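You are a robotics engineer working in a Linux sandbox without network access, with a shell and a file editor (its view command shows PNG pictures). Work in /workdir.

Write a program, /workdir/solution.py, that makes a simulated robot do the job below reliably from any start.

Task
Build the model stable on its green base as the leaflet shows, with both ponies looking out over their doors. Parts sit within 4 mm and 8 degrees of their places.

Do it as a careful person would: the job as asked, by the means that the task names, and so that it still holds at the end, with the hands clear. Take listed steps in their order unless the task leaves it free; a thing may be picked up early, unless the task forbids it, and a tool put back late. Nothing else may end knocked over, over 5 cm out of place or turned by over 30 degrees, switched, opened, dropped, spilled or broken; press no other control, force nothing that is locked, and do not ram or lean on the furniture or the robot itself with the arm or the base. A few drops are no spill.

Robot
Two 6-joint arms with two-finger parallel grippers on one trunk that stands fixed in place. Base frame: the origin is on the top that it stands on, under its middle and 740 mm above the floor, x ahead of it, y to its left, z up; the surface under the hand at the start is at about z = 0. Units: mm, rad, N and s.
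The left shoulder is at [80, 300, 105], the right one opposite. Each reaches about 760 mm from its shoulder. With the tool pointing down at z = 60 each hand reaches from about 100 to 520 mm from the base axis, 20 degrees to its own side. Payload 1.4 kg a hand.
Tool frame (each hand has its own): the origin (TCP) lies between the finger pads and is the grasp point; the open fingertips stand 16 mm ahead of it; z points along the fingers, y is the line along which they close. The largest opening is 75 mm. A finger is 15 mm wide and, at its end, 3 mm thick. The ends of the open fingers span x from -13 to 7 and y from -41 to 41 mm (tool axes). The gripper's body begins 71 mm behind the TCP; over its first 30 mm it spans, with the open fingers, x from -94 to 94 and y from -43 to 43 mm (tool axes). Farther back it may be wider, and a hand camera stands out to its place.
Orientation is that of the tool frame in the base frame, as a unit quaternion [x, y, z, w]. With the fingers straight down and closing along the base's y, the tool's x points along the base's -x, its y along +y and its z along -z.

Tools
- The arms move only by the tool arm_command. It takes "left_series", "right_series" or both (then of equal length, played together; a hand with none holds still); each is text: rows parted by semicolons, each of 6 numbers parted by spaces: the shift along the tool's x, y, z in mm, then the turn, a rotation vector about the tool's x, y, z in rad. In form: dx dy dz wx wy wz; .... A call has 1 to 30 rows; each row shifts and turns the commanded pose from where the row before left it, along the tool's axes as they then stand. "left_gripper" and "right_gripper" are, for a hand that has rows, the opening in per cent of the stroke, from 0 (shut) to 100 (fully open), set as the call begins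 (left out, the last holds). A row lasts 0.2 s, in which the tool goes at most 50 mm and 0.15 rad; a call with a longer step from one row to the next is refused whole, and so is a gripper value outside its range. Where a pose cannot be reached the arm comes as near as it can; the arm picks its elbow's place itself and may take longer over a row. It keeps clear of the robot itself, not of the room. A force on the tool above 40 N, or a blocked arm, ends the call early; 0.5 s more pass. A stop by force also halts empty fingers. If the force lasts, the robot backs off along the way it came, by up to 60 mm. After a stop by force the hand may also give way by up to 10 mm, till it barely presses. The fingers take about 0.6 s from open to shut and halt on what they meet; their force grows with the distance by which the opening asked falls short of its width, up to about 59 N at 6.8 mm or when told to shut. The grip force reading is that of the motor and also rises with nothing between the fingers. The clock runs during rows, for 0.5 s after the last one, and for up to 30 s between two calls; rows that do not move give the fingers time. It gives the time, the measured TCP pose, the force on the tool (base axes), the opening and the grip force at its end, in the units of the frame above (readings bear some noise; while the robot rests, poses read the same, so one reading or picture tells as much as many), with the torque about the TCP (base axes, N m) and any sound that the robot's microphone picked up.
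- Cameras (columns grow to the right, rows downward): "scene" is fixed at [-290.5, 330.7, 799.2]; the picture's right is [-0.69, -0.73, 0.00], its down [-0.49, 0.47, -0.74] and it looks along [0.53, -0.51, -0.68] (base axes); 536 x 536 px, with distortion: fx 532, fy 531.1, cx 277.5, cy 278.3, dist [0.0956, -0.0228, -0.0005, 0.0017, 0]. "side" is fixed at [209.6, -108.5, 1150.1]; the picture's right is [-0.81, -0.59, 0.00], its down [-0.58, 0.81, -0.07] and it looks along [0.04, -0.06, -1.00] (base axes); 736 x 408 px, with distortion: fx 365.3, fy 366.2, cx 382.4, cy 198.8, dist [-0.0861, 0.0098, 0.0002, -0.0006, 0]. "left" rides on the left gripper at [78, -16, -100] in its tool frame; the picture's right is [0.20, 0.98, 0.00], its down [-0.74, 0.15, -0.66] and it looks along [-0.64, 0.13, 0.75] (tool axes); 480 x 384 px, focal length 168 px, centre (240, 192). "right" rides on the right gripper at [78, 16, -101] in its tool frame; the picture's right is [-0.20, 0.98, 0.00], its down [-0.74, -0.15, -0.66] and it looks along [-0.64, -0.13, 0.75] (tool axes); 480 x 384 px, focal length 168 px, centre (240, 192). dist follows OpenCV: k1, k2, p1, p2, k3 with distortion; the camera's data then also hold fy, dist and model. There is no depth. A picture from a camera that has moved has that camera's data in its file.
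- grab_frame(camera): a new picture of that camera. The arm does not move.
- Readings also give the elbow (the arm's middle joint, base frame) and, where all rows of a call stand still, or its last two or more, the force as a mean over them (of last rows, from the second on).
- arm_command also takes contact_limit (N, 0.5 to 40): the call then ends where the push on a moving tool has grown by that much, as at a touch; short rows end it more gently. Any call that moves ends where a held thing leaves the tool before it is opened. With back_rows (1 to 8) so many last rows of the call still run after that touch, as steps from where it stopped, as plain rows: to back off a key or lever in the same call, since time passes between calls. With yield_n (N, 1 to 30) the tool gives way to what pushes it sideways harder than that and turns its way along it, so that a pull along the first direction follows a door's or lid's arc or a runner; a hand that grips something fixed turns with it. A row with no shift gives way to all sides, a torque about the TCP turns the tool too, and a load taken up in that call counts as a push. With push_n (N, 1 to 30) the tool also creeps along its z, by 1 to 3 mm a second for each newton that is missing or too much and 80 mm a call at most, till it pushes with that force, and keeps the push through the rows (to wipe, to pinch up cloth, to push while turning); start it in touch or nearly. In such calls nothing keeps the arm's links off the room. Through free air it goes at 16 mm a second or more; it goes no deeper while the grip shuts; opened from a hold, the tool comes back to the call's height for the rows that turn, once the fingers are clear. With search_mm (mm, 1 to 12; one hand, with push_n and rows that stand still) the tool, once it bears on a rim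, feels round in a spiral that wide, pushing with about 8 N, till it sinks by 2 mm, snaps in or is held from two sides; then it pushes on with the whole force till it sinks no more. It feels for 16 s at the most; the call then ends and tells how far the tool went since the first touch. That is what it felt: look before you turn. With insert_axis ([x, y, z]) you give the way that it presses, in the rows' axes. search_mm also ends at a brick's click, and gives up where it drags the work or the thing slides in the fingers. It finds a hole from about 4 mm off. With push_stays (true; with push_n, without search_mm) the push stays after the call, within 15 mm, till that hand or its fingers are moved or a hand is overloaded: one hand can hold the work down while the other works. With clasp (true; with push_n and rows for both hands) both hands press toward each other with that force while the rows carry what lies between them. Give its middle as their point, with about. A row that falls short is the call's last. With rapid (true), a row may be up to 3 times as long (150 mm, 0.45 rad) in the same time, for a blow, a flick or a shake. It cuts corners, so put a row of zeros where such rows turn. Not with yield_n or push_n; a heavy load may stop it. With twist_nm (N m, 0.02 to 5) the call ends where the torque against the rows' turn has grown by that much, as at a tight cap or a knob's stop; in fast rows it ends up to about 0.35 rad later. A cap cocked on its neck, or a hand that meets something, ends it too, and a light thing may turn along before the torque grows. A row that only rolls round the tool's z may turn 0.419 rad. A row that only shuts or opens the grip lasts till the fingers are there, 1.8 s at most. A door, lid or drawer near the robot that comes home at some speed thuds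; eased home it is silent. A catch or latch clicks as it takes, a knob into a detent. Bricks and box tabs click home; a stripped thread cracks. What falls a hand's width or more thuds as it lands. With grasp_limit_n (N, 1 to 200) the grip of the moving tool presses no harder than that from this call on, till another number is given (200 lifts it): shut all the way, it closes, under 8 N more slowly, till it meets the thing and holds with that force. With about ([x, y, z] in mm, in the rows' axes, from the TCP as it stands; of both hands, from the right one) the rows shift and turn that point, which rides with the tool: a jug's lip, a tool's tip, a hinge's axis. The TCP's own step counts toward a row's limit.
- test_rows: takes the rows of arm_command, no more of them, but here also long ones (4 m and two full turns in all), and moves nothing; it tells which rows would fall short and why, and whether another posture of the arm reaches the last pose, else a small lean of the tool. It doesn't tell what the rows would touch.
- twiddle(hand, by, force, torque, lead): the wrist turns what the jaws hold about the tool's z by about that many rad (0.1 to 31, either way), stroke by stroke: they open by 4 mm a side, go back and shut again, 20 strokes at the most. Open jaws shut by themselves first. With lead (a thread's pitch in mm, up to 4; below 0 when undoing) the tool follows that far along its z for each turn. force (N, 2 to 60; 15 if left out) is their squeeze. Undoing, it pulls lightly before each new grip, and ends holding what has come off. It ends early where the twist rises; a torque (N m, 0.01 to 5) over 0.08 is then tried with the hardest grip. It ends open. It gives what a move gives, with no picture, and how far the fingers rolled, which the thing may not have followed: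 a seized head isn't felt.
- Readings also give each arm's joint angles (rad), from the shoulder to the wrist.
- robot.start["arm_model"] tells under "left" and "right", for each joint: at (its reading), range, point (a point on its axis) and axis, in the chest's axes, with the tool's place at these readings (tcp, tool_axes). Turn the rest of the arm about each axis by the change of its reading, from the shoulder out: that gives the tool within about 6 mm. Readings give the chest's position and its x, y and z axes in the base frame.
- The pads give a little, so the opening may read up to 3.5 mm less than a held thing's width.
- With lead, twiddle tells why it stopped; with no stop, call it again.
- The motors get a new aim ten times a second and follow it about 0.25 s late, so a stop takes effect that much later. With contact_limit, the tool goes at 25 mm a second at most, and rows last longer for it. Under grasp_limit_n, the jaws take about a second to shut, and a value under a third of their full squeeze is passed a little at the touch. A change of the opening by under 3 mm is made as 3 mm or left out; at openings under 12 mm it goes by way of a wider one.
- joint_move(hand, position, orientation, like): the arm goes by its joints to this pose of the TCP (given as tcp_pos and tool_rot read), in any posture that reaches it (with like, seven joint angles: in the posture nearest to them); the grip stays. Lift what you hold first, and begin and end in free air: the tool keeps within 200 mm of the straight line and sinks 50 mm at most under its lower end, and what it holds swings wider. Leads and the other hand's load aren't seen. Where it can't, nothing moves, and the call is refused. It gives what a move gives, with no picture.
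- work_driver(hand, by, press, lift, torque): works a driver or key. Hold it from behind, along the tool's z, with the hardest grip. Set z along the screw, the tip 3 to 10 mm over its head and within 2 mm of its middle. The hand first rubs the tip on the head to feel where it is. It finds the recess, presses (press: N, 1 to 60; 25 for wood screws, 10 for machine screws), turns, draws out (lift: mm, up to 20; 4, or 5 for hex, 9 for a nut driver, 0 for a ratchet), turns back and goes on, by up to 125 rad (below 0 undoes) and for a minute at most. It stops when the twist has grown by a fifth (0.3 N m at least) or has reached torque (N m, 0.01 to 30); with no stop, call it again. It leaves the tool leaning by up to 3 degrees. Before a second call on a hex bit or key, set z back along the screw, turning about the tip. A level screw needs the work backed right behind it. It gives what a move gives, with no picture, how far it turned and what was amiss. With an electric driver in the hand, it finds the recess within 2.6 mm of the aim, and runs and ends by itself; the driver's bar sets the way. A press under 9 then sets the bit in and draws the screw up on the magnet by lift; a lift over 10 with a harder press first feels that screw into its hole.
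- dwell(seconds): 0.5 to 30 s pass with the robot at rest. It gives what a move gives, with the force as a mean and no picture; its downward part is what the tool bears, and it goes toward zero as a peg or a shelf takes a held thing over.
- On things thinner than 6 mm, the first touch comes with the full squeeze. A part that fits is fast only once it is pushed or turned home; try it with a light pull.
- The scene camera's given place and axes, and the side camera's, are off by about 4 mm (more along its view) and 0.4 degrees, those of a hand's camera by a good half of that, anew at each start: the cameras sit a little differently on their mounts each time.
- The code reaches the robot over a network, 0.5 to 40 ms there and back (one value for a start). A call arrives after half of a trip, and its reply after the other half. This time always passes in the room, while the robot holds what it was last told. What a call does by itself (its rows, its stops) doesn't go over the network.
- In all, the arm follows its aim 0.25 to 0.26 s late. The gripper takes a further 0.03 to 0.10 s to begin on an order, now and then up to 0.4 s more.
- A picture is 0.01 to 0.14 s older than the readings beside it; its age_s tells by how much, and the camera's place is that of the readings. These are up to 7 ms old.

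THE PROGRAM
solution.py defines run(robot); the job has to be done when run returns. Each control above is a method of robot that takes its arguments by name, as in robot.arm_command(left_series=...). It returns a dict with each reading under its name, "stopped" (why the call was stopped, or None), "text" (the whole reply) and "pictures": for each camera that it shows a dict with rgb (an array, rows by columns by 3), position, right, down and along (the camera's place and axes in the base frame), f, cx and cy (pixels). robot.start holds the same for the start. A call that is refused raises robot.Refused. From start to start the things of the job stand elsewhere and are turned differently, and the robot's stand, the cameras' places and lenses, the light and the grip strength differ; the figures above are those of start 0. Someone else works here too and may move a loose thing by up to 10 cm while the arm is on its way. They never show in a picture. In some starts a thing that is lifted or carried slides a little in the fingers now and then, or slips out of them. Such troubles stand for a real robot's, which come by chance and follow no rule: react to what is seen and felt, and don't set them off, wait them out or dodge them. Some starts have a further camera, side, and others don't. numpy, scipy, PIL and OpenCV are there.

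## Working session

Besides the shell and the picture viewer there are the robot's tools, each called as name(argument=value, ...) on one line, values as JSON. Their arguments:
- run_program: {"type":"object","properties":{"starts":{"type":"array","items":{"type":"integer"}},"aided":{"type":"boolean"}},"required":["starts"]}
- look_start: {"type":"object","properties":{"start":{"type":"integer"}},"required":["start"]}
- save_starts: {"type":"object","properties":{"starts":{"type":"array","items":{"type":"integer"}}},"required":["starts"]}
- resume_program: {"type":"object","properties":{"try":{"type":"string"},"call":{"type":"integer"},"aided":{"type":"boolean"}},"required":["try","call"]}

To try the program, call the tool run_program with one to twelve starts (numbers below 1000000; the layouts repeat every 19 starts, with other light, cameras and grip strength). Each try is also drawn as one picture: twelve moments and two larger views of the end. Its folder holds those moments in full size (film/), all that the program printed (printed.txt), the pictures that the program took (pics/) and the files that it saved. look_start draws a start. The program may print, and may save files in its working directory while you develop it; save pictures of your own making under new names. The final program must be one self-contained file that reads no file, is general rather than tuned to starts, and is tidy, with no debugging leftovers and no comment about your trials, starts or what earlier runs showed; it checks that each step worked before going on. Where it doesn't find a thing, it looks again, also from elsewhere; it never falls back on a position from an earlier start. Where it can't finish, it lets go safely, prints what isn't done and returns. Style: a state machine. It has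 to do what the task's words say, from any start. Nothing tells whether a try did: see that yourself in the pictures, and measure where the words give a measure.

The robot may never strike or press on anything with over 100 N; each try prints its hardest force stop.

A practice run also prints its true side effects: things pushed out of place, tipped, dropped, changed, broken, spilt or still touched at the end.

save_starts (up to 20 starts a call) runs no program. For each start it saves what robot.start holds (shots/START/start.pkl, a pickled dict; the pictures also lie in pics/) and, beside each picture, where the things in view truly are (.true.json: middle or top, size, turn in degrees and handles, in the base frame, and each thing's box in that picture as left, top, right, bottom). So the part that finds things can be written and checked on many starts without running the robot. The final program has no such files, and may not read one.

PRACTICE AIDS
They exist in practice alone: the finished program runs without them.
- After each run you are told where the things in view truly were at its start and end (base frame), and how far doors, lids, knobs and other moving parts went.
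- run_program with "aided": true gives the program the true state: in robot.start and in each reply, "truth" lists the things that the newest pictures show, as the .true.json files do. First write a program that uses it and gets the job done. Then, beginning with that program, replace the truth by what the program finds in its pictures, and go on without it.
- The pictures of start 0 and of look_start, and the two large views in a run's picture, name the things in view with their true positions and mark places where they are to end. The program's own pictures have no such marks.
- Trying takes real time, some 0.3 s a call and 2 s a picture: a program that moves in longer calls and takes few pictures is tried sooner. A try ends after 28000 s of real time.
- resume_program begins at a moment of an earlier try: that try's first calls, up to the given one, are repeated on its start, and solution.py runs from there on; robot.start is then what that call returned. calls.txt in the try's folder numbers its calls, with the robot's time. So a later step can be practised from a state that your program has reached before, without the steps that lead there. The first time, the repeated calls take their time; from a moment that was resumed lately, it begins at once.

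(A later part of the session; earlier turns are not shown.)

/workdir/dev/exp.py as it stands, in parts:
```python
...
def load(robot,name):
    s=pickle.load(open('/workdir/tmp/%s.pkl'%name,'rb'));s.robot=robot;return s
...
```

```bash
cd /workdir; cat src/40_space.py src/45_parts.py src/50_arm.py
```

```text
# ---------------------------------------------------------------- free space

def beads(a, b, radius, count):
    """Balls (x, y, z, radius) along a line."""
    return np.column_stack([np.linspace(a, b, count), np.full(count, radius)])


def camera_mount(side):
    sign = SIDES[side]
    axes = np.array([(0.203 * sign, 0.979, 0), (-0.738, 0.153 * sign, -0.657), (-0.643, 0.133 * sign, 0.754)]).T
    return pose(Rotation.from_matrix(axes).as_matrix(), (78, -16 * sign, -100.5))


def finger_balls():
    """Balls that fill the finger on the side of +y, with its pad at y = 0."""
    balls = []
    for z in (14.5, 9, 3, -4, -12, -21, -31, -42, -54):
        front, back, inner, outer = (np.interp(-z, -FINGER[:, 0], FINGER[:, k]) for k in range(1, 5))
        radius = (outer - inner) / 2
        ends = (front + 1 - radius, inner + radius, z), (back + min(radius, 4), inner + radius, z)
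        balls.append(beads(*ends, radius, 2 + int((front - back) / (4 * radius + 2))))
    return np.vstack(balls + [beads((-2, 15, -66), (-80, 15, -66), 12, 5)])


def gripper_balls(side):
    """Balls that fill the gripper's body and the camera, in the tool's frame."""
    lens = camera_mount(side)[:3, 3] + (7, 0, -8)
    rails = [beads((x, -36, -86), (x, 36, -86), 15, 5) for x in (-5, -30, -55, -80)]
    return np.vstack(rails + [beads((-44, 0, -115), (-44, 0, -175), 38, 3), beads((-10, 0, -135), lens, 10, 7),
                              [(*lens, 21)]])


FINGER_BALLS = finger_balls()
GRIPPER_BALLS = {side: gripper_balls(side) for side in SIDES}
LINK_BALLS = {1: beads((0, 0, 130), (0, 0, UPPER_ARM), 45, 4), 2: beads((-60, 0, 50), FOREARM, 42, 5),
              3: beads((0, 0, WRIST), (-65, 0, WRIST), 40, 3)}


def outline_balls(shape):
    """Points on the edges of a shape's solids."""
    points = []
    for T, half in shape.solids:
        for k, signs in itertools.product(range(3), itertools.product((-1, 1), repeat=2)):
            ends = np.array([np.insert(signs, k, end) for end in (-1, 1)]) * half
            points.append(beads(*apply(T, ends), 0, 2 + int(half[k] / 7)))
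    return np.vstack(points)


def moved_balls(T, balls):
    return np.column_stack([apply(T, balls[:, :3]), balls[:, 3]])


def hand_balls(side, opening):
    finger = FINGER_BALLS + (0, opening / 2, 0, 0)
    return np.vstack([finger, finger * (1, -1, 1, 1), GRIPPER_BALLS[side]])


def arm_balls(shoulder, q, hand):
    """The balls of an arm in this posture; hand holds those that ride with the tool."""
    frames = links(shoulder, q)
    return np.vstack([moved_balls(frames[6], hand)] + [moved_balls(frames[k], LINK_BALLS[k]) for k in LINK_BALLS])


TABLE_SOLID = shift(z=-500), (3000, 3000, 500)
LIMBS = {1: ((-42, -42, 0), (42, 42, UPPER_ARM + 42)), 2: ((-100, -42, 0), (0, 42, FOREARM[2] + 40)),
         3: ((-95, -40, 0), (40, 40, WRIST + 40)), 6: ((-100, -50, -190), (18, 50, -64))}


def trunk_shape():
    """The robot's mast with its foot, and the shoulders on their plates."""
    shape = Shape().box((-46, -46, 0), (46, 46, 75), "unknown").box((-30, -25, 75), (25, 25, 650), "unknown")
    for x, y, z in SHOULDERS.values():
        shape.box((x - 40, y - 40, 0), (x + 40, y + 40, z), "unknown")
        shape.box((x - 40, y - 100, 0), (x + 40, y + 100, 5), "unknown")
    return shape.done()


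class Space:
    """Boxes to keep clear of."""

    def __init__(self, solids):
        self.solids = solids
        backs = np.array([inverse(T) for T, _ in solids], np.float32)
        self.turns = backs[:, :3, :3].transpose(1, 0, 2).reshape(-1, 3)
        self.shifts = backs[:, :3, 3].T[:, :, None]
        self.halves = np.array([half for _, half in solids], np.float32).T[:, :, None]

    def with_solids(self, solids):
        return Space(self.solids + solids)

    def gaps(self, balls):
        """How far each ball is from the nearest box."""
        local = (self.turns @ balls[:, :3].T.astype(np.float32)).reshape(3, -1, len(balls)) + self.shifts
        beyond = abs(local) - self.halves
        outside = np.sqrt(np.sum(np.maximum(beyond, 0) ** 2, 0)) + np.minimum(beyond.max(0), 0)
        return outside.min(0) - balls[:, 3]

    def gap(self, balls):
        return float(self.gaps(balls).min())


def way_out(shoulder, T, hand, space, clear=14.0):
    """The nearest pose clear of everything that the hand can go to in a straight line without turning, or None."""
    level = np.cross(T[:3, 1], UP)
    ways = np.array([-T[:3, 2], UP, UP + level, UP - level, level, -level])
    ways, least = list(ways / norm(ways, axis=1, keepdims=True)), None
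    for length in range(0, 150, 10):
        for way in ways.copy():
            there = pose(p=length * way) @ T
            q = solve(shoulder, there, 0.03)
            gap = -np.inf if q is None else space.gap(arm_balls(shoulder, q, hand))
            least = min(gap - 0.7, 4) if least is None else least
            if gap > clear:
                return there
            if not gap > least:
                ways = [other for other in ways if other is not way]
    return None


JOINT_REACH = np.array([500.0, 500.0, 450.0, 340.0, 280.0, 130.0])


def joint_distance(a, b):
    return norm((a - b) * JOINT_REACH, axis=-1)


def find_way(start, goal, gap, random, margin=25.0):
    """Postures that lead from start to goal with gap(q) above a margin, which may narrow near the ends; or None."""
    ends = [(q, min(margin, gap(q) - 2)) for q in (start, goal)]

    def spare(q):
        return gap(q) - min([margin] + [least + 0.08 * joint_distance(q, end) for end, least in ends])

    def advance(a, b):
        """The farthest posture toward b that can be reached from a, and whether that is b."""
        length, gone, reached = joint_distance(a, b), 0.0, a
        while True:
            q = a + (b - a) * min(gone / max(length, 1e-9), 1)
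            room = spare(q)
            if room < 0:
                return reached, False
            if gone >= length:
                return b, True
            reached, gone = q, gone + max(6.0, 0.8 * room)

    def grow(tree, target):
        nearest = min(tree, key=lambda way: joint_distance(way[-1], target))
        reached, arrived = advance(nearest[-1], target)
        if arrived or joint_distance(reached, nearest[-1]) > 10:
            tree.append(nearest + [reached])
        return arrived

    def shorten(way):
        for _ in range(25 * (len(way) > 2)):
            i, j = sorted(random.choice(len(way) - 1, 2, replace=False))
            a, b = (way[k] + (way[k + 1] - way[k]) * random.random() for k in (i, j))
            if advance(a, b)[1]:
                way = way[:i + 1] + [a, b] + way[j + 1:]
        return way

    if advance(start, goal)[1]:
        return [start, goal]
    trees = [[start]], [[goal]]
    for turn in range(400):
        mine, other = trees[turn % 2], trees[1 - turn % 2]
        middle = start + (goal - start) * random.random() + np.array([0, -0.15, -0.15, 0, 0, 0])
        target = np.clip(middle + random.normal(size=6) * min(0.15 + turn / 300, 0.7), JOINT_LOW + 0.05, JOINT_HIGH - 0.05)
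        grow(mine, target)
        if grow(other, mine[-1][-1]):
            return shorten(trees[0][-1] + trees[1][-1][-2::-1])
    return None
# ---------------------------------------------------------------- the kinds of parts and how they may be held

class Grip:
    """A way to hold a part: the tool's pose in the part's frame, the width between the pads, and how poor it is."""

    def __init__(self, point, yaw, tilt, width, cost=0.0, outward=0.0):
        self.pose = shift(*point) @ rot_z(yaw * DEG) @ shift(outward) @ rot_y(np.pi - tilt * DEG)
        self.width, self.cost = width, cost + ((tilt - 12) / 35) ** 2


class Kind:
    """What parts of one kind share. They look the same after a turn of 2 pi / turns; the open fingers leave them
    some room on each side."""

    def __init__(self, name, shape, grips=(), turns=1, room=10.0, force=50.0):
        self.name, self.shape, self.turns, self.room, self.force = name, shape, turns, room, force
        self.grips = grips


def panel_grips(heights):
    return [Grip((0, 0, z), yaw, tilt, 5, cost + abs(outward + 4) / 25, outward) for z, cost in heights
            for yaw in (0, 180) for tilt in (0, 10, 17, 24, 30, 36) for outward in (-28, -16, -4, 8, 20)]


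def post_grips():
    return [Grip((0, 0, z), yaw, tilt, 18, (z - 76) / 40) for z in (76, 88, 100) for yaw in (0, 90, 180, 270)
            for tilt in (0, 10, 20, 30, 38, 46, 54)]


def pony_grips():
    return [Grip((-4, 0, 47), yaw, tilt, 17) for yaw in (0, 180) for tilt in (-10, 0, 10, 20, 30, 40)]


def trough_grips():
    return [Grip((0, 0, 23.5), yaw, tilt, width, width / 50) for yaw, width in ((0, 22), (90, 50), (180, 22), (270, 50))
            for tilt in (0, 10, 20, 30)]


def roof_grips():
    return [Grip((0, 0, z), yaw, tilt, 26, z - 63) for yaw, z in ((0, 63), (90, 65), (180, 63), (270, 65))
            for tilt in (0, 10, 20, 28, 36, 44)]


def vane_grips():
    return [Grip((0, 0, 56), yaw, tilt, 4) for yaw in (0, 180) for tilt in (20, 28, 36, 44, 52, 60)]


def base_grips():
    """One fingertip in the middle front socket, the other at the front edge."""
    return [Grip((0, -68.2, 25.5), yaw, 20, 57.6, outward=-5.5) for yaw in (0, 180)]


WALL_GRIPS = panel_grips([(57, 0), (70, 0.6), (84, 1.5)])
BASE = Kind("base", base_shape(), base_grips(), room=6.5)
POST = Kind("post", post_shape(), post_grips(), 4, room=7)
WALL = Kind("wall", wall_shape(), WALL_GRIPS, 2, room=6)
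DIVIDER = Kind("divider", divider_shape(), WALL_GRIPS, 2, room=6)
DOOR = Kind("door", door_shape(), panel_grips([(48, 0), (55, 0.4), (61, 1)]), 2, room=6)
ROOF = Kind("roof", roof_shape(), roof_grips(), 2, room=8)
TROUGH = Kind("trough", trough_shape(), trough_grips(), 2, force=30)
PONIES = [Kind(coat + " pony", pony_shape(coat + " coat"), pony_grips(), force=30) for coat in ("brown", "grey")]
VANE = Kind("vane", vane_shape(), vane_grips(), room=8)
LEAFLET, POST_RACK = Kind("leaflet", leaflet_shape()), Kind("post rack", post_rack_shape())
PANEL_RACK = Kind("panel rack", panel_rack_shape())


class Thing(Frame):
    """A thing of the job. It stands in a seat, or else on the table, or it is in a hand."""

    def __init__(self, kind, seat=None):
        super().__init__(kind.name, seat and seat.parent, seat.local if seat else np.eye(4), kind.shape)
        self.kind, self.seat = kind, seat


class Seat:
    """A place for a part, as its pose on a parent (or the table); it sinks so deep into its hole or grooves."""

    def __init__(self, kind, parent, local, depth, grooves=False):
        self.kind, self.parent, self.local, self.depth, self.grooves = kind, parent, local, depth, grooves

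    @property
    def world(self):
        return self.local if self.parent is None else self.parent.world @ self.local


def stable_seats(base):
    """The places of all parts on the base, step by step as the leaflet shows them."""
    groove, sunk, middle = POST_HEIGHT - SOCKET_DEPTH, BASE_TOP - RECESS_DEPTH, STALLS[0][1]
    back, front = SOCKETS[0][1], SOCKETS[-1][1]

    def panels(kind, places):
        return [Seat(kind, base, flat(x, y, yaw * DEG, BASE_TOP), groove, grooves=True) for x, y, yaw in places]

    return [[Seat(TROUGH, base, shift(*TROUGH_PLACE, sunk), RECESS_DEPTH)],
            [Seat(kind, base, flat(x, y, -np.pi / 2, sunk), RECESS_DEPTH) for kind, (x, y) in zip(PONIES, STALLS)],
            [Seat(POST, base, shift(x, y, BASE_TOP - SOCKET_DEPTH), SOCKET_DEPTH) for x, y in SOCKETS],
            panels(DIVIDER, [(0, middle, 90)]),
            panels(WALL, [(-55, back, 0), (55, back, 0), (-110, middle, 90), (110, middle, 90)]),
            panels(DOOR, [(-55, front, 0), (55, front, 0)]),
            [Seat(ROOF, base, shift(0, middle, 114), 8)],
            [Seat(VANE, base, shift(0, middle, 172), 14)]]
# ---------------------------------------------------------------- driving an arm

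class Trouble(Exception):
    """A step did not work out."""


FULL_OPENING = 75.0
RELEASE = 4.0  # How far each finger opens to let go.


def read_pose(reply, side):
    return pose(Rotation.from_quat(reply[side + "_tool_rot"]).as_matrix(), reply[side + "_tcp_pos"])


def read_angles(reply, side):
    angles, sign = reply[side + "_joint angles"], -SIDES[side]
    return np.array([sign * angles[0], angles[1], angles[3], angles[4], sign * (angles[5] - np.pi / 2), sign * angles[6]])


class Arm:
    """One arm with its gripper and camera. Goals are true poses; it allows for the readings' errors and for friction."""
    STICK = 0.002

    def __init__(self, room, side, reply):
        self.room, self.side, estimate = room, side, room.estimate
        self.tool = estimate.add(Tool(side), Tool.SPREAD)
        self.camera = estimate.add(Frame("camera", self.tool, camera_mount(side)), (2, 2, 3, 0.005, 0.005, 0.005))
        self.fingers = [estimate.add(Frame("finger", self.tool, np.eye(4), finger_shape(sign)), np.zeros(6))
                        for sign in (1, -1)]
        self.limbs = [Frame("limb", None, np.eye(4), Shape().box(*box, "unknown").done()) for box in LIMBS.values()]
        self.friction, self.bias = np.array([5.0, 7.0, 6.0, 9.0, 9.0, 8.0]) * 1e-3, np.zeros(6)
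        self.commanded, self.command = read_pose(reply, side), read_angles(reply, side)
        self.opening, self.held = FULL_OPENING, None
        self.read(reply)

    def read(self, reply):
        self.room.estimate.joints_read(self.tool, read_angles(reply, self.side))
        self.opening = reply[self.side + "_opening"]
        width = self.opening if self.held is None else max(self.opening, self.held.width)
        for finger, sign in zip(self.fingers, (1, -1)):
            finger.local = shift(y=sign * width / 2)
        frames = links(self.tool.shoulder, self.posture)
        for limb, k in zip(self.limbs, LIMBS):
            limb.local = frames[k]

    @property
    def posture(self):
        return self.tool.true_angles(self.tool.angles)

    def balls(self, loaded=True):
        """The balls that ride with the tool."""
        balls = hand_balls(self.side, self.opening)
        if self.held is not None and loaded:
            balls = np.vstack([balls, moved_balls(self.held.local, outline_balls(self.held.shape))])
        return balls

    def send(self, commands, **options):
        """Commands these joint angles, one row each (more where a step is too long)."""
        poses = [forward(SHOULDERS[self.side], q) for q in commands]
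        poses = [T for A, B in zip([self.commanded] + poses, poses) for T in line(A, B, 48, 0.145)]
        for first in range(0, len(poses), 30):
            batch = poses[first:first + 30]
            rows = [untwist(inverse(A) @ B) for A, B in zip([self.commanded] + batch, batch)]
            series = ";".join(" ".join(f"{value:.6f}" for value in row) for row in rows)
            reply = self.room.call("arm_command", **{self.side + "_series": series}, **options)
            self.commanded = batch[-1]
            if reply["stopped"] or "out of reach" in reply["text"]:
                self.commanded, self.command = read_pose(reply, self.side), self.tool.angles
                return reply
        self.command = commands[-1]
        return reply

    def follow(self, postures, free=True, **options):
        """Moves through these true postures, leading each joint by its friction. Free moves teach that friction."""
        reached, command = self.tool.angles.copy(), self.command.copy()
        direction, commands = np.zeros(6), []
        for posture in postures:
            goal = self.tool.read_angles(posture)
            moves = abs(goal - reached) > self.STICK
            direction[moves], reached[moves] = np.sign(goal - reached)[moves], goal[moves]
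            command = np.where(direction == 0, command, reached + self.bias + direction * self.friction)
            commands.append(np.clip(command, JOINT_LOW + 0.005, JOINT_HIGH - 0.005))
        reply = self.send(commands, **options)
        if free and not reply["stopped"]:
            short = np.clip(reached - self.tool.angles, -0.012, 0.012) * abs(direction)
            self.bias = np.clip(self.bias + 0.35 * short, -0.03, 0.03)
            self.friction = np.clip(self.friction + 0.12 * short * direction, 0.002, 0.025)
        return reply

    def postures(self, poses):
        postures = [solve(self.tool.shoulder, T) for T in poses]
        if any(q is None for q in postures):
            raise Trouble(f"the {self.side} hand cannot reach that")
        return postures

    def slide(self, *goals, step=12.0, **options):
        """Moves in straight lines through these poses, by this many mm a row."""
        poses = [T for A, B in itertools.pairwise([self.tool.world, *goals]) for T in line(A, B, step, step / 200)]
        return self.follow(self.postures(poses), **options)

    def travel(self, goal):
        """Moves to a pose by a way that keeps clear of everything."""
        space, hand = self.room.space(self, self.held), self.balls()
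        way = None
        for margin in (30.0, 20.0, 12.0):
            way = way or find_way(self.posture, self.postures([goal])[0],
                                  lambda q: space.gap(arm_balls(self.tool.shoulder, q, hand)), self.room.estimate.random, margin)
        if way is None:
            raise Trouble(f"the {self.side} hand finds no way")
        lengths = np.r_[0, np.cumsum(joint_distance(np.array(way[1:]), np.array(way[:-1])) + 1e-6)]
        gone, postures = 0.0, []
        while gone < lengths[-1]:
            q = np.array([np.interp(gone, lengths, column) for column in np.transpose(way)])
            postures.append(q)
            gone += np.clip(min(0.7 * space.gap(arm_balls(self.tool.shoulder, q, hand)), 10 + 0.6 * gone,
                                10 + 0.4 * (lengths[-1] - gone)), 8, 45)
        self.follow(postures[1:] + [way[-1]])

    def grip(self, width, **options):
        """Sets the fingers to this opening, or shuts them."""
        return self.send([self.command] * 3, **{self.side + "_gripper": 100 * width / FULL_OPENING}, **options)

    def look(self):
        """Takes a picture and fits all that is known to it."""
        return self.room.observe(self.room.shoot(self))
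```

```bash
cd /workdir; cat src/60_room.py src/70_plan.py; cat solution.py; cat tmp/p2.py tmp/s3.py dev/off.py
```

```text
# ---------------------------------------------------------------- the room

class Shot:
    """A picture with the readings of its moment."""

    def __init__(self, arm, view, reply):
        self.arm, self.view, self.reply, self.fitted = arm, view, reply, False

    def evidence(self):
        return colour_evidence(self.view)


class Room:
    """The robot, the kit and what is known of where they are."""
    ON_TABLE = np.array([1, 1, 0, 0, 0, 0.012])
    SIGHT = 650.0

    def __init__(self, robot):
        self.robot, self.reply, self.estimate = robot, robot.start, Estimate()
        self.arms = [Arm(self, side, robot.start) for side in SIDES]
        self.table = Frame("table", None, np.eye(4), Shape().box((-100, -1500, -20), (700, 1500, 0), "table").done())
        self.trunk = Frame("trunk", None, np.eye(4), trunk_shape())
        self.base, self.leaflet, self.roof, self.trough = map(Thing, (BASE, LEAFLET, ROOF, TROUGH))
        self.post_rack, self.panel_rack, *self.ponies = map(Thing, (POST_RACK, PANEL_RACK, *PONIES))
        depth = RACK_TOP - RACK_FLOOR
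        self.rack_seats = [Seat(POST, self.post_rack, shift(x, 0, RACK_FLOOR), depth) for x in POST_HOLES]
        self.rack_seats += [Seat(VANE, self.post_rack, flat(VANE_HOLE, 0, np.pi / 2, RACK_FLOOR), depth)]
        self.rack_seats += [Seat(kind, self.panel_rack, shift(0, y, RACK_FLOOR), depth)
                            for kind, y in zip([WALL] * 4 + [DIVIDER] + [DOOR] * 2, PANEL_SLOTS)]
        self.loose = [self.base, self.panel_rack, self.roof, self.post_rack, self.leaflet, self.trough, *self.ponies]
        self.things = self.loose + [Thing(seat.kind, seat) for seat in self.rack_seats]
        self.steps = stable_seats(self.base)
        for thing in self.things:
            self.estimate.add(thing, np.zeros(6) if thing in self.loose else (0.4, 0.4, 0, 0.005, 0.001, 0.005))
        self.lost = set(self.loose)

    def call(self, control, **arguments):
        reply = getattr(self.robot, control)(**arguments)
        if control != "grab_frame":
            self.reply = reply
            self.read(reply)
        return reply

    def read(self, reply):
        for arm in self.arms:
            arm.read(reply)

    def known(self):
        return [thing for thing in self.things if self.lost.isdisjoint(thing.chain())]

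    def family(self, thing):
        """A thing with all that stands on it."""
        return [other for other in self.things if thing in other.chain()]

    def robot_parts(self, arm):
        """What of the robot may be in this arm's way or sight."""
        return [self.trunk] + [limb for other in self.arms if other is not arm for limb in other.limbs]

    def space(self, arm, *without, alone=False, table=True):
        """What an arm has to keep clear of; if alone, as if the other arm were out of the way."""
        frames = [thing for thing in self.known() if thing not in without]
        frames += [self.trunk] if alone or arm is None else self.robot_parts(arm)
        return Space([TABLE_SOLID] * table + [(frame.world @ T, half) for frame in frames for T, half in frame.shape.solids])

    def shoot(self, arm):
        return Shot(arm, View(self.call("grab_frame", camera=arm.side)["pictures"][arm.side]), self.reply)

    def observe(self, shot):
        """Fits all that is known to a picture. Tells for each thing how much outline should show and how much does."""
        arm = shot.arm
        self.read(shot.reply)
        near = [thing for thing in self.known() if apart(thing.world, arm.camera.world)[0] < self.SIGHT]
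        others, before = [self.table, arm.limbs[-1]] + self.robot_parts(arm), self.estimate.remember()
        support = self.estimate.observe(shot.view, arm.camera, near + arm.fingers, others)
        expected, found = np.sum([(0, 0)] + [support[thing] for thing in near], 0)
        misfits = [thing for thing in near if support[thing][1] < 0.45 * support[thing][0]]
        shot.fitted = found > 20 + 0.4 * expected
        if not shot.fitted:
            self.estimate.recall(before)
        elif sum(support[thing][1] for thing in misfits) > 5:
            self.estimate.recall(before)
            self.estimate.observe(shot.view, arm.camera, [thing for thing in near if thing not in misfits] + arm.fingers,
                                  others + misfits)
        return support

    def searches(self, thing, shots):
        """A search for a lost thing, with all that stands on it, in each picture."""
        random, searches = self.estimate.random, {}
        looks = Looks([(member.shape, inverse(thing.world) @ member.world) for member in self.family(thing)],
                      shots[0].view, random)
        for shot in shots:
            self.read(shot.reply)
            arm, back = shot.arm, inverse(shot.arm.camera.world)
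            known = self.known() + arm.fingers + [arm.limbs[-1]] + self.robot_parts(arm)
            unexplained = over_table(shot.view, arm.camera.world)
            unexplained &= ~covered(shot.view, [(frame.shape, back @ frame.world) for frame in known])
            searches[shot] = Search(shot.view, arm.camera.world, shot.evidence * unexplained, looks, random)
        return searches

    def try_place(self, thing, place, searches):
        """Fits a thing to its best pictures from a first guess. Tells how well they bear it out, and what is then known."""
        p0=place;before, outline, colour = self.estimate.remember(), np.zeros(2), 0.0
        self.estimate.put(thing, None, flat(*place), 10 * self.ON_TABLE)
        scores = {shot: search.scores(place[None])[0] for shot, search in searches.items()}
        for shot in sorted(scores, key=scores.get, reverse=True)[:3]:
            if scores[shot] > 0.1 * max(scores.values()):
                support = self.observe(shot)
                outline += np.sum([support.get(member, (0, 0)) for member in self.family(thing)], 0)
        for shot, search in searches.items():
            self.read(shot.reply)
            colour += search.score(self.family(thing), shot.arm.camera.world)
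        place, after = np.array([*thing.world[:2, 3], heading(thing.world)]), self.estimate.remember()
        merit = np.clip(outline[1] / (outline[0] + 10) - 0.25, 0, 0.2 if thing in self.ponies else 1) * colour
        self.note(thing, colour, flat(*p0), max(scores, key=scores.get), *outline, merit)
        self.estimate.recall(before)
        return merit, place, after

    def find(self, thing, shots):
        """Seeks a lost thing in these pictures by its colours, and takes the place at which its outline fits best."""
        searches = self.searches(thing, shots)
        guesses = np.vstack([best_places([search], search.guesses(2000), 3) for search in searches.values()])[:, 1:]
        guesses = np.vstack([guesses, guesses + (0, 0, np.pi)])
        if thing is self.leaflet:
            guesses = guesses[np.cos(guesses[:, 2]) > 0.5]
        places = best_places(list(searches.values()), guesses, 6)
        places = places[places[:, 0] > 0.3 * places[:, 0].max(initial=0), 1:]
        self.lost.remove(thing)
        trials = [self.try_place(thing, place, searches) for place in places[:4]]
        if trials:
            trials.append(self.try_place(thing, max(trials, key=lambda trial: trial[0])[1] + (0, 0, np.pi), searches))
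        merit, _, memory = max(trials, key=lambda trial: trial[0], default=(0, None, None))
        if merit > 0:
            self.estimate.recall(memory)
        else:
            self.lost.add(thing)
        self.read(self.reply)
        return merit > 0
# ---------------------------------------------------------------- choosing arms, grips and resting places

class Move:
    """One arm takes a thing by a grip and sets it into a seat, turned about the vertical by some angle."""

    def __init__(self, arm, thing, grip, seat, turn, cost):
        self.arm, self.thing, self.grip, self.seat, self.turn, self.cost = arm, thing, grip, seat, turn, cost


class Planner:
    """Plans for one thing in the room as it is now."""
    RELAY_COST = 4.0

    def __init__(self, room, thing):
        self.room, self.thing, self.kind = room, thing, thing.kind
        self.spaces = {arm: room.space(arm, *room.family(thing), alone=True) for arm in room.arms}

    def awkwardness(self, arm, grip, room_to_open, poses):
        """Grows as the hand nears a joint's limit or an obstacle with the thing at these poses."""
        hand, cost = hand_balls(arm.side, grip.width + 2 * room_to_open), 0.0
        for T in poses:
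            q = solve(arm.tool.shoulder, T @ grip.pose, 0.04)
            if q is None:
                return np.inf
            gaps = self.spaces[arm].gaps(arm_balls(arm.tool.shoulder, q, hand))
            fingers, rest = gaps[:2 * len(FINGER_BALLS)].min(), gaps[2 * len(FINGER_BALLS):].min()
            if fingers < 1 or rest < 4:
                return np.inf
            cost = max(cost, 0.12 / slack(q) + 4 / fingers + 8 / rest)
        return cost

    def taking(self, arm, grip, world, depth):
        return self.awkwardness(arm, grip, self.kind.room, [world, shift(z=depth + 8) @ world])

    def setting(self, arm, grip, world, depth):
        far = norm(world[:2, 3] - arm.tool.shoulder[:2]) / 400
        lifts = [depth + (6 if depth > 50 else 14), depth / 2, 0]
        return far ** 2 + self.awkwardness(arm, grip, RELEASE, [shift(z=z) @ world for z in lifts])

    def way_in(self, arm, grip, world, room_to_open):
        """The pose from which the open hand can go straight to a grip on the thing at this pose, or None."""
        space = self.spaces[arm].with_solids([(world @ T, half) for T, half in self.thing.shape.solids])
        return way_out(arm.tool.shoulder, world @ grip.pose, hand_balls(arm.side, grip.width + 2 * room_to_open), space)

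    def best_move(self, arms, world, depth, seat, limit=np.inf):
        """The best move from a pose into a seat, or None."""
        moves, turns = [], 2 * np.pi * np.arange(self.kind.turns) / self.kind.turns
        for arm, grip in itertools.product(arms, self.kind.grips):
            cost = grip.cost + self.taking(arm, grip, world, depth)
            if cost < limit:
                moves += [Move(arm, self.thing, grip, seat, turn,
                               cost + self.setting(arm, grip, seat.world @ rot_z(turn), seat.depth)) for turn in turns]
        for move in sorted(moves, key=lambda move: move.cost):
            if (move.cost < limit and self.way_in(move.arm, move.grip, world, self.kind.room) is not None
                    and self.way_in(move.arm, move.grip, seat.world @ rot_z(move.turn), RELEASE) is not None):
                return move
        return None

    def resting_places(self, seat):
        """Free seats of the racks and, for what can stand there, free places on the table within both arms' reach."""
        room, random = self.room, self.room.estimate.random
        taken = [thing.seat for thing in room.things]
        places = [other for other in room.rack_seats if other.kind.grips is self.kind.grips or
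                  {other.kind, self.kind} <= {WALL, DIVIDER, DOOR}]
        places = [Seat(self.kind, other.parent, other.local, other.depth) for other in places
                  if not any(mine and mine.local is other.local for mine in taken)]
        if self.kind in (ROOF, TROUGH, *PONIES):
            balls, space, count = outline_balls(self.thing.shape), room.space(None, self.thing, table=False), 0
            for _ in range(600):
                part = random.random()
                spot = part * self.thing.world[:2, 3] + (1 - part) * seat.world[:2, 3] + random.normal(size=2) * 80
                world = flat(*spot, random.uniform(-np.pi, np.pi))
                if count < 30 and 150 < spot[0] < 500 and space.gap(moved_balls(world, balls)) > 20:
                    places.append(Seat(self.kind, None, world, 0))
                    count += 1
        return places

    def next_move(self, seat):
        """The move that brings the thing into a seat, or else to a place from which it can be brought there."""
        arms, thing = self.room.arms, self.thing
        depth = thing.seat.depth if thing.seat else 0
        best = self.best_move(arms, thing.world, depth, seat)
        limit = np.inf if best is None else best.cost - self.RELAY_COST
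        if limit > 4:
            for place in self.resting_places(seat):
                second = self.best_move(arms, place.world, place.depth, seat, limit)
                first = second and self.best_move(arms, thing.world, depth, place, 2 * (limit - second.cost))
                if first:
                    best, limit = first, second.cost + first.cost / 2
        return best
import sys; sys.path.insert(0,'/workdir/dev')
from exp import *
def run(robot):
    R=Room(robot,0);log=[]
    for h,A in R.arms.items():
        s=SIDES[h];y0=A.posture[0]
        P=lambda r,z,t,y:pose(p=shoulder(h)*[1,1,0])@rot_z(y)@down((r,0,z),0,t*DEG)
        r0=norm((A.tool.world[:3,3]-shoulder(h))[:2])
        A.slide(P(r0,180,15,y0),P(200,185,9,y0),step=20)
        A.grip(30)
        for (r,z,t),ys in (((200,185,9),(-45,-5,35,72)),((220,268,28),(60,10,-40))):
            for y in ys:
                q=solve(h,P(r,z,t,y*s*DEG));q0=A.posture;n=int(abs(q-q0).max()/.12)+1
                A.follow([q0+(q-q0)*(k+1)/n for k in range(n)])
                p=robot.grab_frame(camera=h)['pictures'][h]
                log.append((h,A.tool.angles.copy(),A.opening,{k:p[k] for k in('rgb','f','cx','cy')}))
        q=solve(h,P(200,200,15,60*s*DEG));q0=A.posture;n=int(abs(q-q0).max()/.12)+1
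        A.follow([q0+(q-q0)*(k+1)/n for k in range(n)])
    pickle.dump(log,open('survey.pkl','wb'))
# dry run of the whole job on a surveyed room
import sys;sys.path.insert(0,'/workdir/dev')
from off import *
import json
L=json.load(open('tmp/layouts.json'))
def room(n):
    R,S=survey_log(n);R.read(R.reply);R.lost=set()
    for t in R.loose: t.local=flat(*np.array(L[str(n)][t.name])*[1,1,DEG])
    for k,v in truth(n).items(): [t for t in R.loose if t.name==k][0].local=v
    return R
def desc(m):
    g=m.grip.pose;return '%s%s %s t%d z%d u%d %.1f'%(m.thing.name[:5],'' if m.seat.parent and m.seat.parent.name=='base' else '(R)',m.arm.side[0],round((np.pi-lean(g))/DEG),g[2,3],g[:2,3]@-g[:2,0]/norm(g[:2,0]),m.cost)
def dry(R,steps=None):
    main=min(R.arms,key=lambda a:norm(a.tool.shoulder-R.base.world[:3,3]));out=[]
    for step in steps or R.steps:
        for seat in sorted(step,key=lambda s:-norm(s.world[:2,3]-main.tool.shoulder[:2])):
            t=min([t for t in R.things if t.kind is seat.kind and t.parent is not R.base],key=lambda t:norm(t.world[:2,3]-main.tool.shoulder[:2]))
            for k in range(3):
                m=Planner(R,t).next_move(seat)
                if m is None: out.append('**%s FAIL**'%t.name);t.parent,t.local,t.seat=seat.parent,seat.local,seat;break
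                t.parent,t.local,t.seat=m.seat.parent,m.seat.local@rot_z(m.turn),m.seat;out.append(desc(m))
                if m.seat is seat: break
    return out
import sys;sys.path.insert(0,'/workdir/dev')
from off import *
V=len(sys.argv)>2
Room.note=lambda s,t,score,T,shot,e,f,m: V and print('   ',t.name,shot.i,int(score),xyh(T),xyh(t.world),e,f,int(m))
for n in (ALL if sys.argv[1]=='all' else map(int,sys.argv[1].split(','))):
    R,S=survey_log(n);T=truth(n);t0=time.time();out=[]
    for t in R.loose+R.loose:
        if t not in R.lost: continue
        ok=R.find(t,S)
        if t in (R.panel_rack,R.roof,R.leaflet):
            for s in S: R.observe(s)
    for s in S: R.observe(s)
    for t in R.loose:
        if t in R.lost: out.append(t.name+' LOST')
        elif t.name in T:
            e=xyh(inverse(T[t.name])@t.world)
            if norm(e[:2])>12 or abs(e[2])>4: out.append('%s %s'%(t.name,e))
    print(n,''.join('.x'[not s.fitted] for s in S),'%.0fs'%(time.time()-t0),out,[xyh(t.world).round().astype(int).tolist() for t in (R.leaflet,R.roof,R.trough)],flush=True)
    R.read(R.reply);R.robot=None;pickle.dump(R,open('tmp/room%d.pkl'%n,'wb'))
    if V: mont([overlay(R,S[i],1.3,label=i,allpts=[R.trunk]+R.ponies) for i in (0,5,6,7,8,9,11,12,13)],3)
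# offline helpers on the survey logs
import sys,glob,pickle,time,os
os.environ.setdefault('OPENBLAS_NUM_THREADS','1')
sys.path.insert(0,'/workdir/dev');sys.path.insert(0,'/workdir/tmp')
from lib import *
from truth import truth
from mont import mont
np.set_printoptions(precision=1,suppress=True,linewidth=170)
ALL=[n for n in range(19) if n!=15]
def down(p,yaw,tilt): return shift(*p)@rot_z(yaw)@rot_y(np.pi-tilt)
def d6(T): return untwist(T)*[1,1,1,1/DEG,1/DEG,1/DEG]
def xyh(T): return np.r_[T[:2,3],heading(T)/DEG]
def fake(start,h,q,op):
    r=dict(start);s=-SIDES[h]
    r[h+'_joint angles']=[s*q[0],q[1],0,q[2],q[3],s*q[4]+np.pi/2,s*q[5]];r[h+'_opening']=op;return r
class Rb: pass
def survey_log(n):
    L=pickle.load(open(glob.glob('/workdir/runs/01[345]_start%d/survey.pkl'%n)[0],'rb'))
    st=pickle.load(open('/workdir/shots/%d/start.pkl'%n,'rb'));st={k:v for k,v in st.items() if k!='pictures'};out=[];r=st
    if n==7: L=[L[i] for i in (0,1,2,3,6,7,8,9,10,11,12,15,16,17)]
    rb=Rb();rb.start=st;R=Room(rb)
    for i,(h,q,op,p) in enumerate(L):
        if i==7: r=fake(r,'left',solve(SHOULDERS['left'],shift(60,300)@rot_z(60*DEG)@down((200,0,200),0,15*DEG)),30)
        r=fake(r,h,q,op);out.append(Shot(R.arms[h=='right'],View(p),r));out[-1].i=i
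    R.reply=fake(r,'right',solve(SHOULDERS['right'],shift(60,-300)@rot_z(-60*DEG)@down((200,0,200),0,15*DEG)),30)
    return R,out
def overlay(R,shot,sc=2,crop=None,label='',allpts=False):
    arm,view=shot.arm,shot.view;R.read(shot.reply)
    edges=R.estimate.expected_edges(view,arm.camera,R.known()+arm.fingers,[R.table,arm.limbs[-1]]+R.robot_parts(arm))
    im=cv2.resize(view.rgb[...,::-1].astype('u1'),None,fx=sc,fy=sc,interpolation=cv2.INTER_CUBIC)
    P=lambda uv:tuple(np.round(((uv+.5)*sc-.5)*8).astype(int).tolist())
    if len(edges.item):
        edges.scan(2);off,q=edges.locate(np.zeros(len(edges.item)),1.5)
        for uv,o,g in zip(view.project(edges.points),off,q):
            cv2.circle(im,P(uv),6,(255,0,255) if abs(o)<1 and g>.25 else (255,255,0),-1,cv2.LINE_AA,3)
    for f in (allpts or []):
        E=apply(inverse(arm.camera.world)@f.world,f.shape.edges)
        for a,b in E[(E[:,:,2]>10).all(1)]: cv2.line(im,P(view.project(a)),P(view.project(b)),(0,0,255),1,cv2.LINE_AA,3)
    x,y,w,h=crop or (0,0,480,270);im=im[int(y*sc):int((y+h)*sc),int(x*sc):int((x+w)*sc)].copy();cv2.putText(im,str(label),(5,20),0,.7,(0,0,255),2);return im
```

View /workdir/start0/pics/000_scene.png

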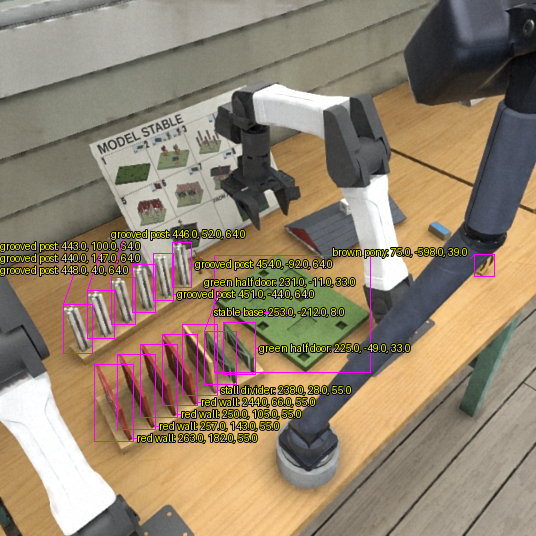

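```bash
cd /workdir; python - <<'E'
import json
L=json.load(open('tmp/layouts.json'))
for n,d in L.items(): print(n,' '.join('%s(%d,%d,%d)'%(k[:2]+k[-2:] if 'rack' not in k else k[:3],*v) for k,v in d.items()))
E
cat tmp/p3.py tmp/p1.py dev/truth.py
```

```text
0 base(254,-213,1) pan(246,65,-9) roof(367,-514,-97) pos(449,25,-87) leet(539,-273,0) trgh(190,-651,-10) brny(69,-602,5) grny(114,-405,-141)
1 base(278,-262,-160) pan(270,71,-8) roof(499,-611,-110) pos(411,130,-97) leet(516,-223,11) trgh(85,-504,-107) brny(234,-474,30) grny(283,-582,30)
2 base(321,208,-176) pan(239,561,11) roof(359,-59,89) pos(429,589,-94) leet(547,216,0) trgh(154,-221,140) brny(123,-104,-120) grny(108,38,35)
3 base(361,-159,176) pan(245,162,-16) roof(564,-510,149) pos(453,177,-100) leet(545,-138,-2) trgh(265,-527,-158) brny(317,-428,-6) grny(192,-542,-74)
4 base(282,-317,13) pan(221,-27,22) roof(537,-611,34) pos(376,8,-90) leet(543,-179,10) trgh(260,-527,-102) brny(125,-529,-56) grny(191,-663,-105)
5 base(269,245,-89) pan(222,584,32) roof(518,-48,74) pos(457,551,-104) leet(547,350,-2) trgh(218,-196,-64) brny(169,66,177) grny(349,1,-165)
6 base(292,-253,-88) pan(254,63,-3) roof(531,-619,-60) pos(428,118,-80) leet(546,-193,-6) trgh(439,-345,64) brny(189,-444,-77) grny(305,-588,141)
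7 base(415,-298,-91) pan(188,-38,22) roof(393,-633,-177) pos(364,91,-94) leet(564,-233,2) trgh(323,-504,96) brny(255,-410,-116) grny(217,-255,-42)
8 base(279,203,-86) pan(197,508,12) roof(416,-161,3) pos(336,549,-86) leet(523,186,-1) trgh(116,-48,18) brny(337,-11,-134) grny(88,103,176)
9 base(321,-255,178) pan(162,13,11) roof(418,-536,-84) pos(412,47,-65) leet(564,-337,-4) trgh(301,-732,160) brny(151,-443,100) grny(223,-552,-62)
10 base(333,-264,88) pan(268,74,6) roof(555,-637,-71) pos(446,73,-106) leet(558,-225,2) trgh(88,-655,76) brny(205,-492,-25) grny(348,-662,38)
11 base(308,-241,-179) pan(280,104,7) roof(451,-616,35) pos(470,74,-91) leet(567,-184,-3) trgh(238,-653,137) brny(495,-268,89) grny(209,-514,176)
12 base(272,-262,11) pan(245,34,19) roof(552,-618,-165) pos(443,53,-93) leet(551,-259,1) trgh(296,-458,-103) brny(473,-287,3) grny(275,-546,-120)
13 base(315,-249,-97) pan(294,46,1) roof(550,-578,-41) pos(439,92,-93) leet(553,-198,4) trgh(355,-644,104) brny(293,-508,-81) grny(109,-464,-78)
14 base(350,222,-170) pan(250,579,21) roof(526,-152,-133) pos(407,541,-87) leet(535,271,4) trgh(271,10,-176) brny(177,-135,126) grny(165,-21,-178)
16 base(354,-238,179) pan(264,41,-8) roof(468,-620,97) pos(419,71,-80) leet(541,-204,9) trgh(173,-607,-9) brny(222,-478,-88) grny(163,-348,90)
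17 base(309,167,-169) pan(195,511,17) roof(344,-172,-97) pos(416,560,-83) leet(509,245,0) trgh(45,-114,20) brny(166,-13,-11) grny(101,86,-83)
18 base(291,184,178) pan(138,522,20) roof(379,-178,-179) pos(334,581,-79) leet(463,257,-4) trgh(360,-9,-35) brny(141,-10,143) grny(142,-207,-119)
from p2 import *
for n in (4,2):
    R=room(n);t0=time.time();print(n,'|'.join(dry(R)),time.time()-t0)
import sys;sys.path.insert(0,'/workdir/dev')
from off import *
sh=SHOULDERS['right']
def G(u,h,psi,th): return rot_z(psi)@shift(u,0,h)@rot_y(np.pi-th*DEG)
slots=[flat(x,80,0,16) for x in(-55,55)]+[flat(x,25,np.pi/2,16) for x in(-110,0,110)]
doors=[flat(x,-30,0,16) for x in(-55,55)]
def best(B,P,lifts,grips):
    b=-1,0
    for th,g in grips:
        v=1
        for l in lifts:
            q=solve(sh,B@P@l@g,-1)
            v=min(v,-1 if q is None else slack(q))
        v=min(v,.2)-abs(th-15)*1e-4
        if v>b[0]: b=v,th
    return b
pan=lambda h:[(th,G(0,h,p,th)) for p in(0,np.pi) for th in range(0,31,5)]
post=[(th,G(0,100,p*np.pi/2,th)) for p in range(4) for th in range(0,46,5)]
roof=[(th,G(0,64,p*np.pi/2,th)) for p in range(4) for th in range(0,46,5)]
vane=[(th,G(0,58,p*np.pi,th)) for p in range(2) for th in range(0,61,5)]
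for r in (240,270,300,330,360,390):
  row=[]
  for a in (25,35,45,55,65):
    B=shift(60,-300)@shift(r)@rot_z(a*DEG)
    w=min(best(B,P,[np.eye(4),shift(z=111)],pan(57)) for P in slots)
    d=min(best(B,P,[np.eye(4),shift(z=114)],pan(50)) for P in doors)
    p=min(best(B,flat(x,y,0,5),[np.eye(4),shift(z=30)],post) for x,y in SOCKETS)
    ro=best(B,flat(0,25,0,114),[np.eye(4),shift(z=25)],roof)
    v=best(B,flat(0,25,0,172),[np.eye(4),shift(z=25)],vane)
    print(r,a,' '.join('%s %5.2f/%2d'%(n,*x) for n,x in zip(('wall','door','post','roof','vane'),(w,d,p,ro,v))))
# layout: base, first post, last post, divider, brown, grey
T={0:((253,-212,2),(440,147),(454,-92),(238,28,-9),(75,-598,6),(120,-403,29)),
1:((279,-263,-160),(427,248),(396,10),(264,31,-9),(240,-471,30),(290,-578,31)),
2:((320,210,-176),(436,710),(418,471),(245,523,12),(119,-109,-122),(112,44,35)),
3:((360,-158,177),(474,296),(431,60),(232,126,-16),(321,-427,-6),(193,-544,-74)),
4:((282,-316,13),(377,129),(373,-111),(234,-63,22),(128,-533,-57),(189,-669,-105)),
5:((269,246,-89),(487,667),(427,435),(243,551,32.5),(163,67,176),(342,3,-166)),
6:((291,-253,-89),(407,237),(447,0),(251,24,-3),(190,-448,-78),(301,-583,142)),
7:((412,-298,-92),(370,211),(352,-28),(200,-75,23),(249,-415,-117),(217,-259,-43)),
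8:((279,204,-86),(328,670),(343,430),(205,471,13),(333,-12,-135),(83,105,176)),
9:((321,-255,178),(363,157),(461,-62),(170,-25,12),(150,-437,101),(225,-553,-62)),
10:((332,-263,88),(479,190),(410,-40),(271,37,7),(208,-491,-25),(349,-654,37)),
11:((306,-240,-179),(473,195),(467,-45),(284,66,8),(494,-263,90),(201,-511,173)),
12:((271,-263,11),(449,172),(433,-67),(256,-4,19),(475,-288,3),(271,-548,-122)),
13:((314,-250,-98),(445,211),(431,-28),(294,6,1),(291,-513,-81),(109,-469,-79)),
14:((349,221,-170),(402,660),(411,420),(264,541,22),(173,-130,126),(158,-22,-179)),
16:((353,-239,-180),(397,190),(436,-47),(256,2,-9),(221,-482,-89),(162,-343,91)),
17:((309,169,-170),(405,681),(430,442),(208,475,17),(170,-11,-12),(102,85,-83)),
18:((292,186,179),(313,700),(356,464),(152,486,21),(138,-6,146),(140,-212,-120))}
from lib import *
def truth(n):
    b,p0,p1,d,br,gr=T[n%19];F=lambda v:flat(v[0],v[1],v[2]*DEG);p0,p1=np.array(p0),np.array(p1)
    return {'base':F(b),'post rack':flat(*(p0+p1)/2,np.arctan2(*(p1-p0)[::-1])),'panel rack':F(d)@shift(0,39),'brown pony':F(br)@shift(-6),'grey pony':F(gr)@shift(-6)}
```

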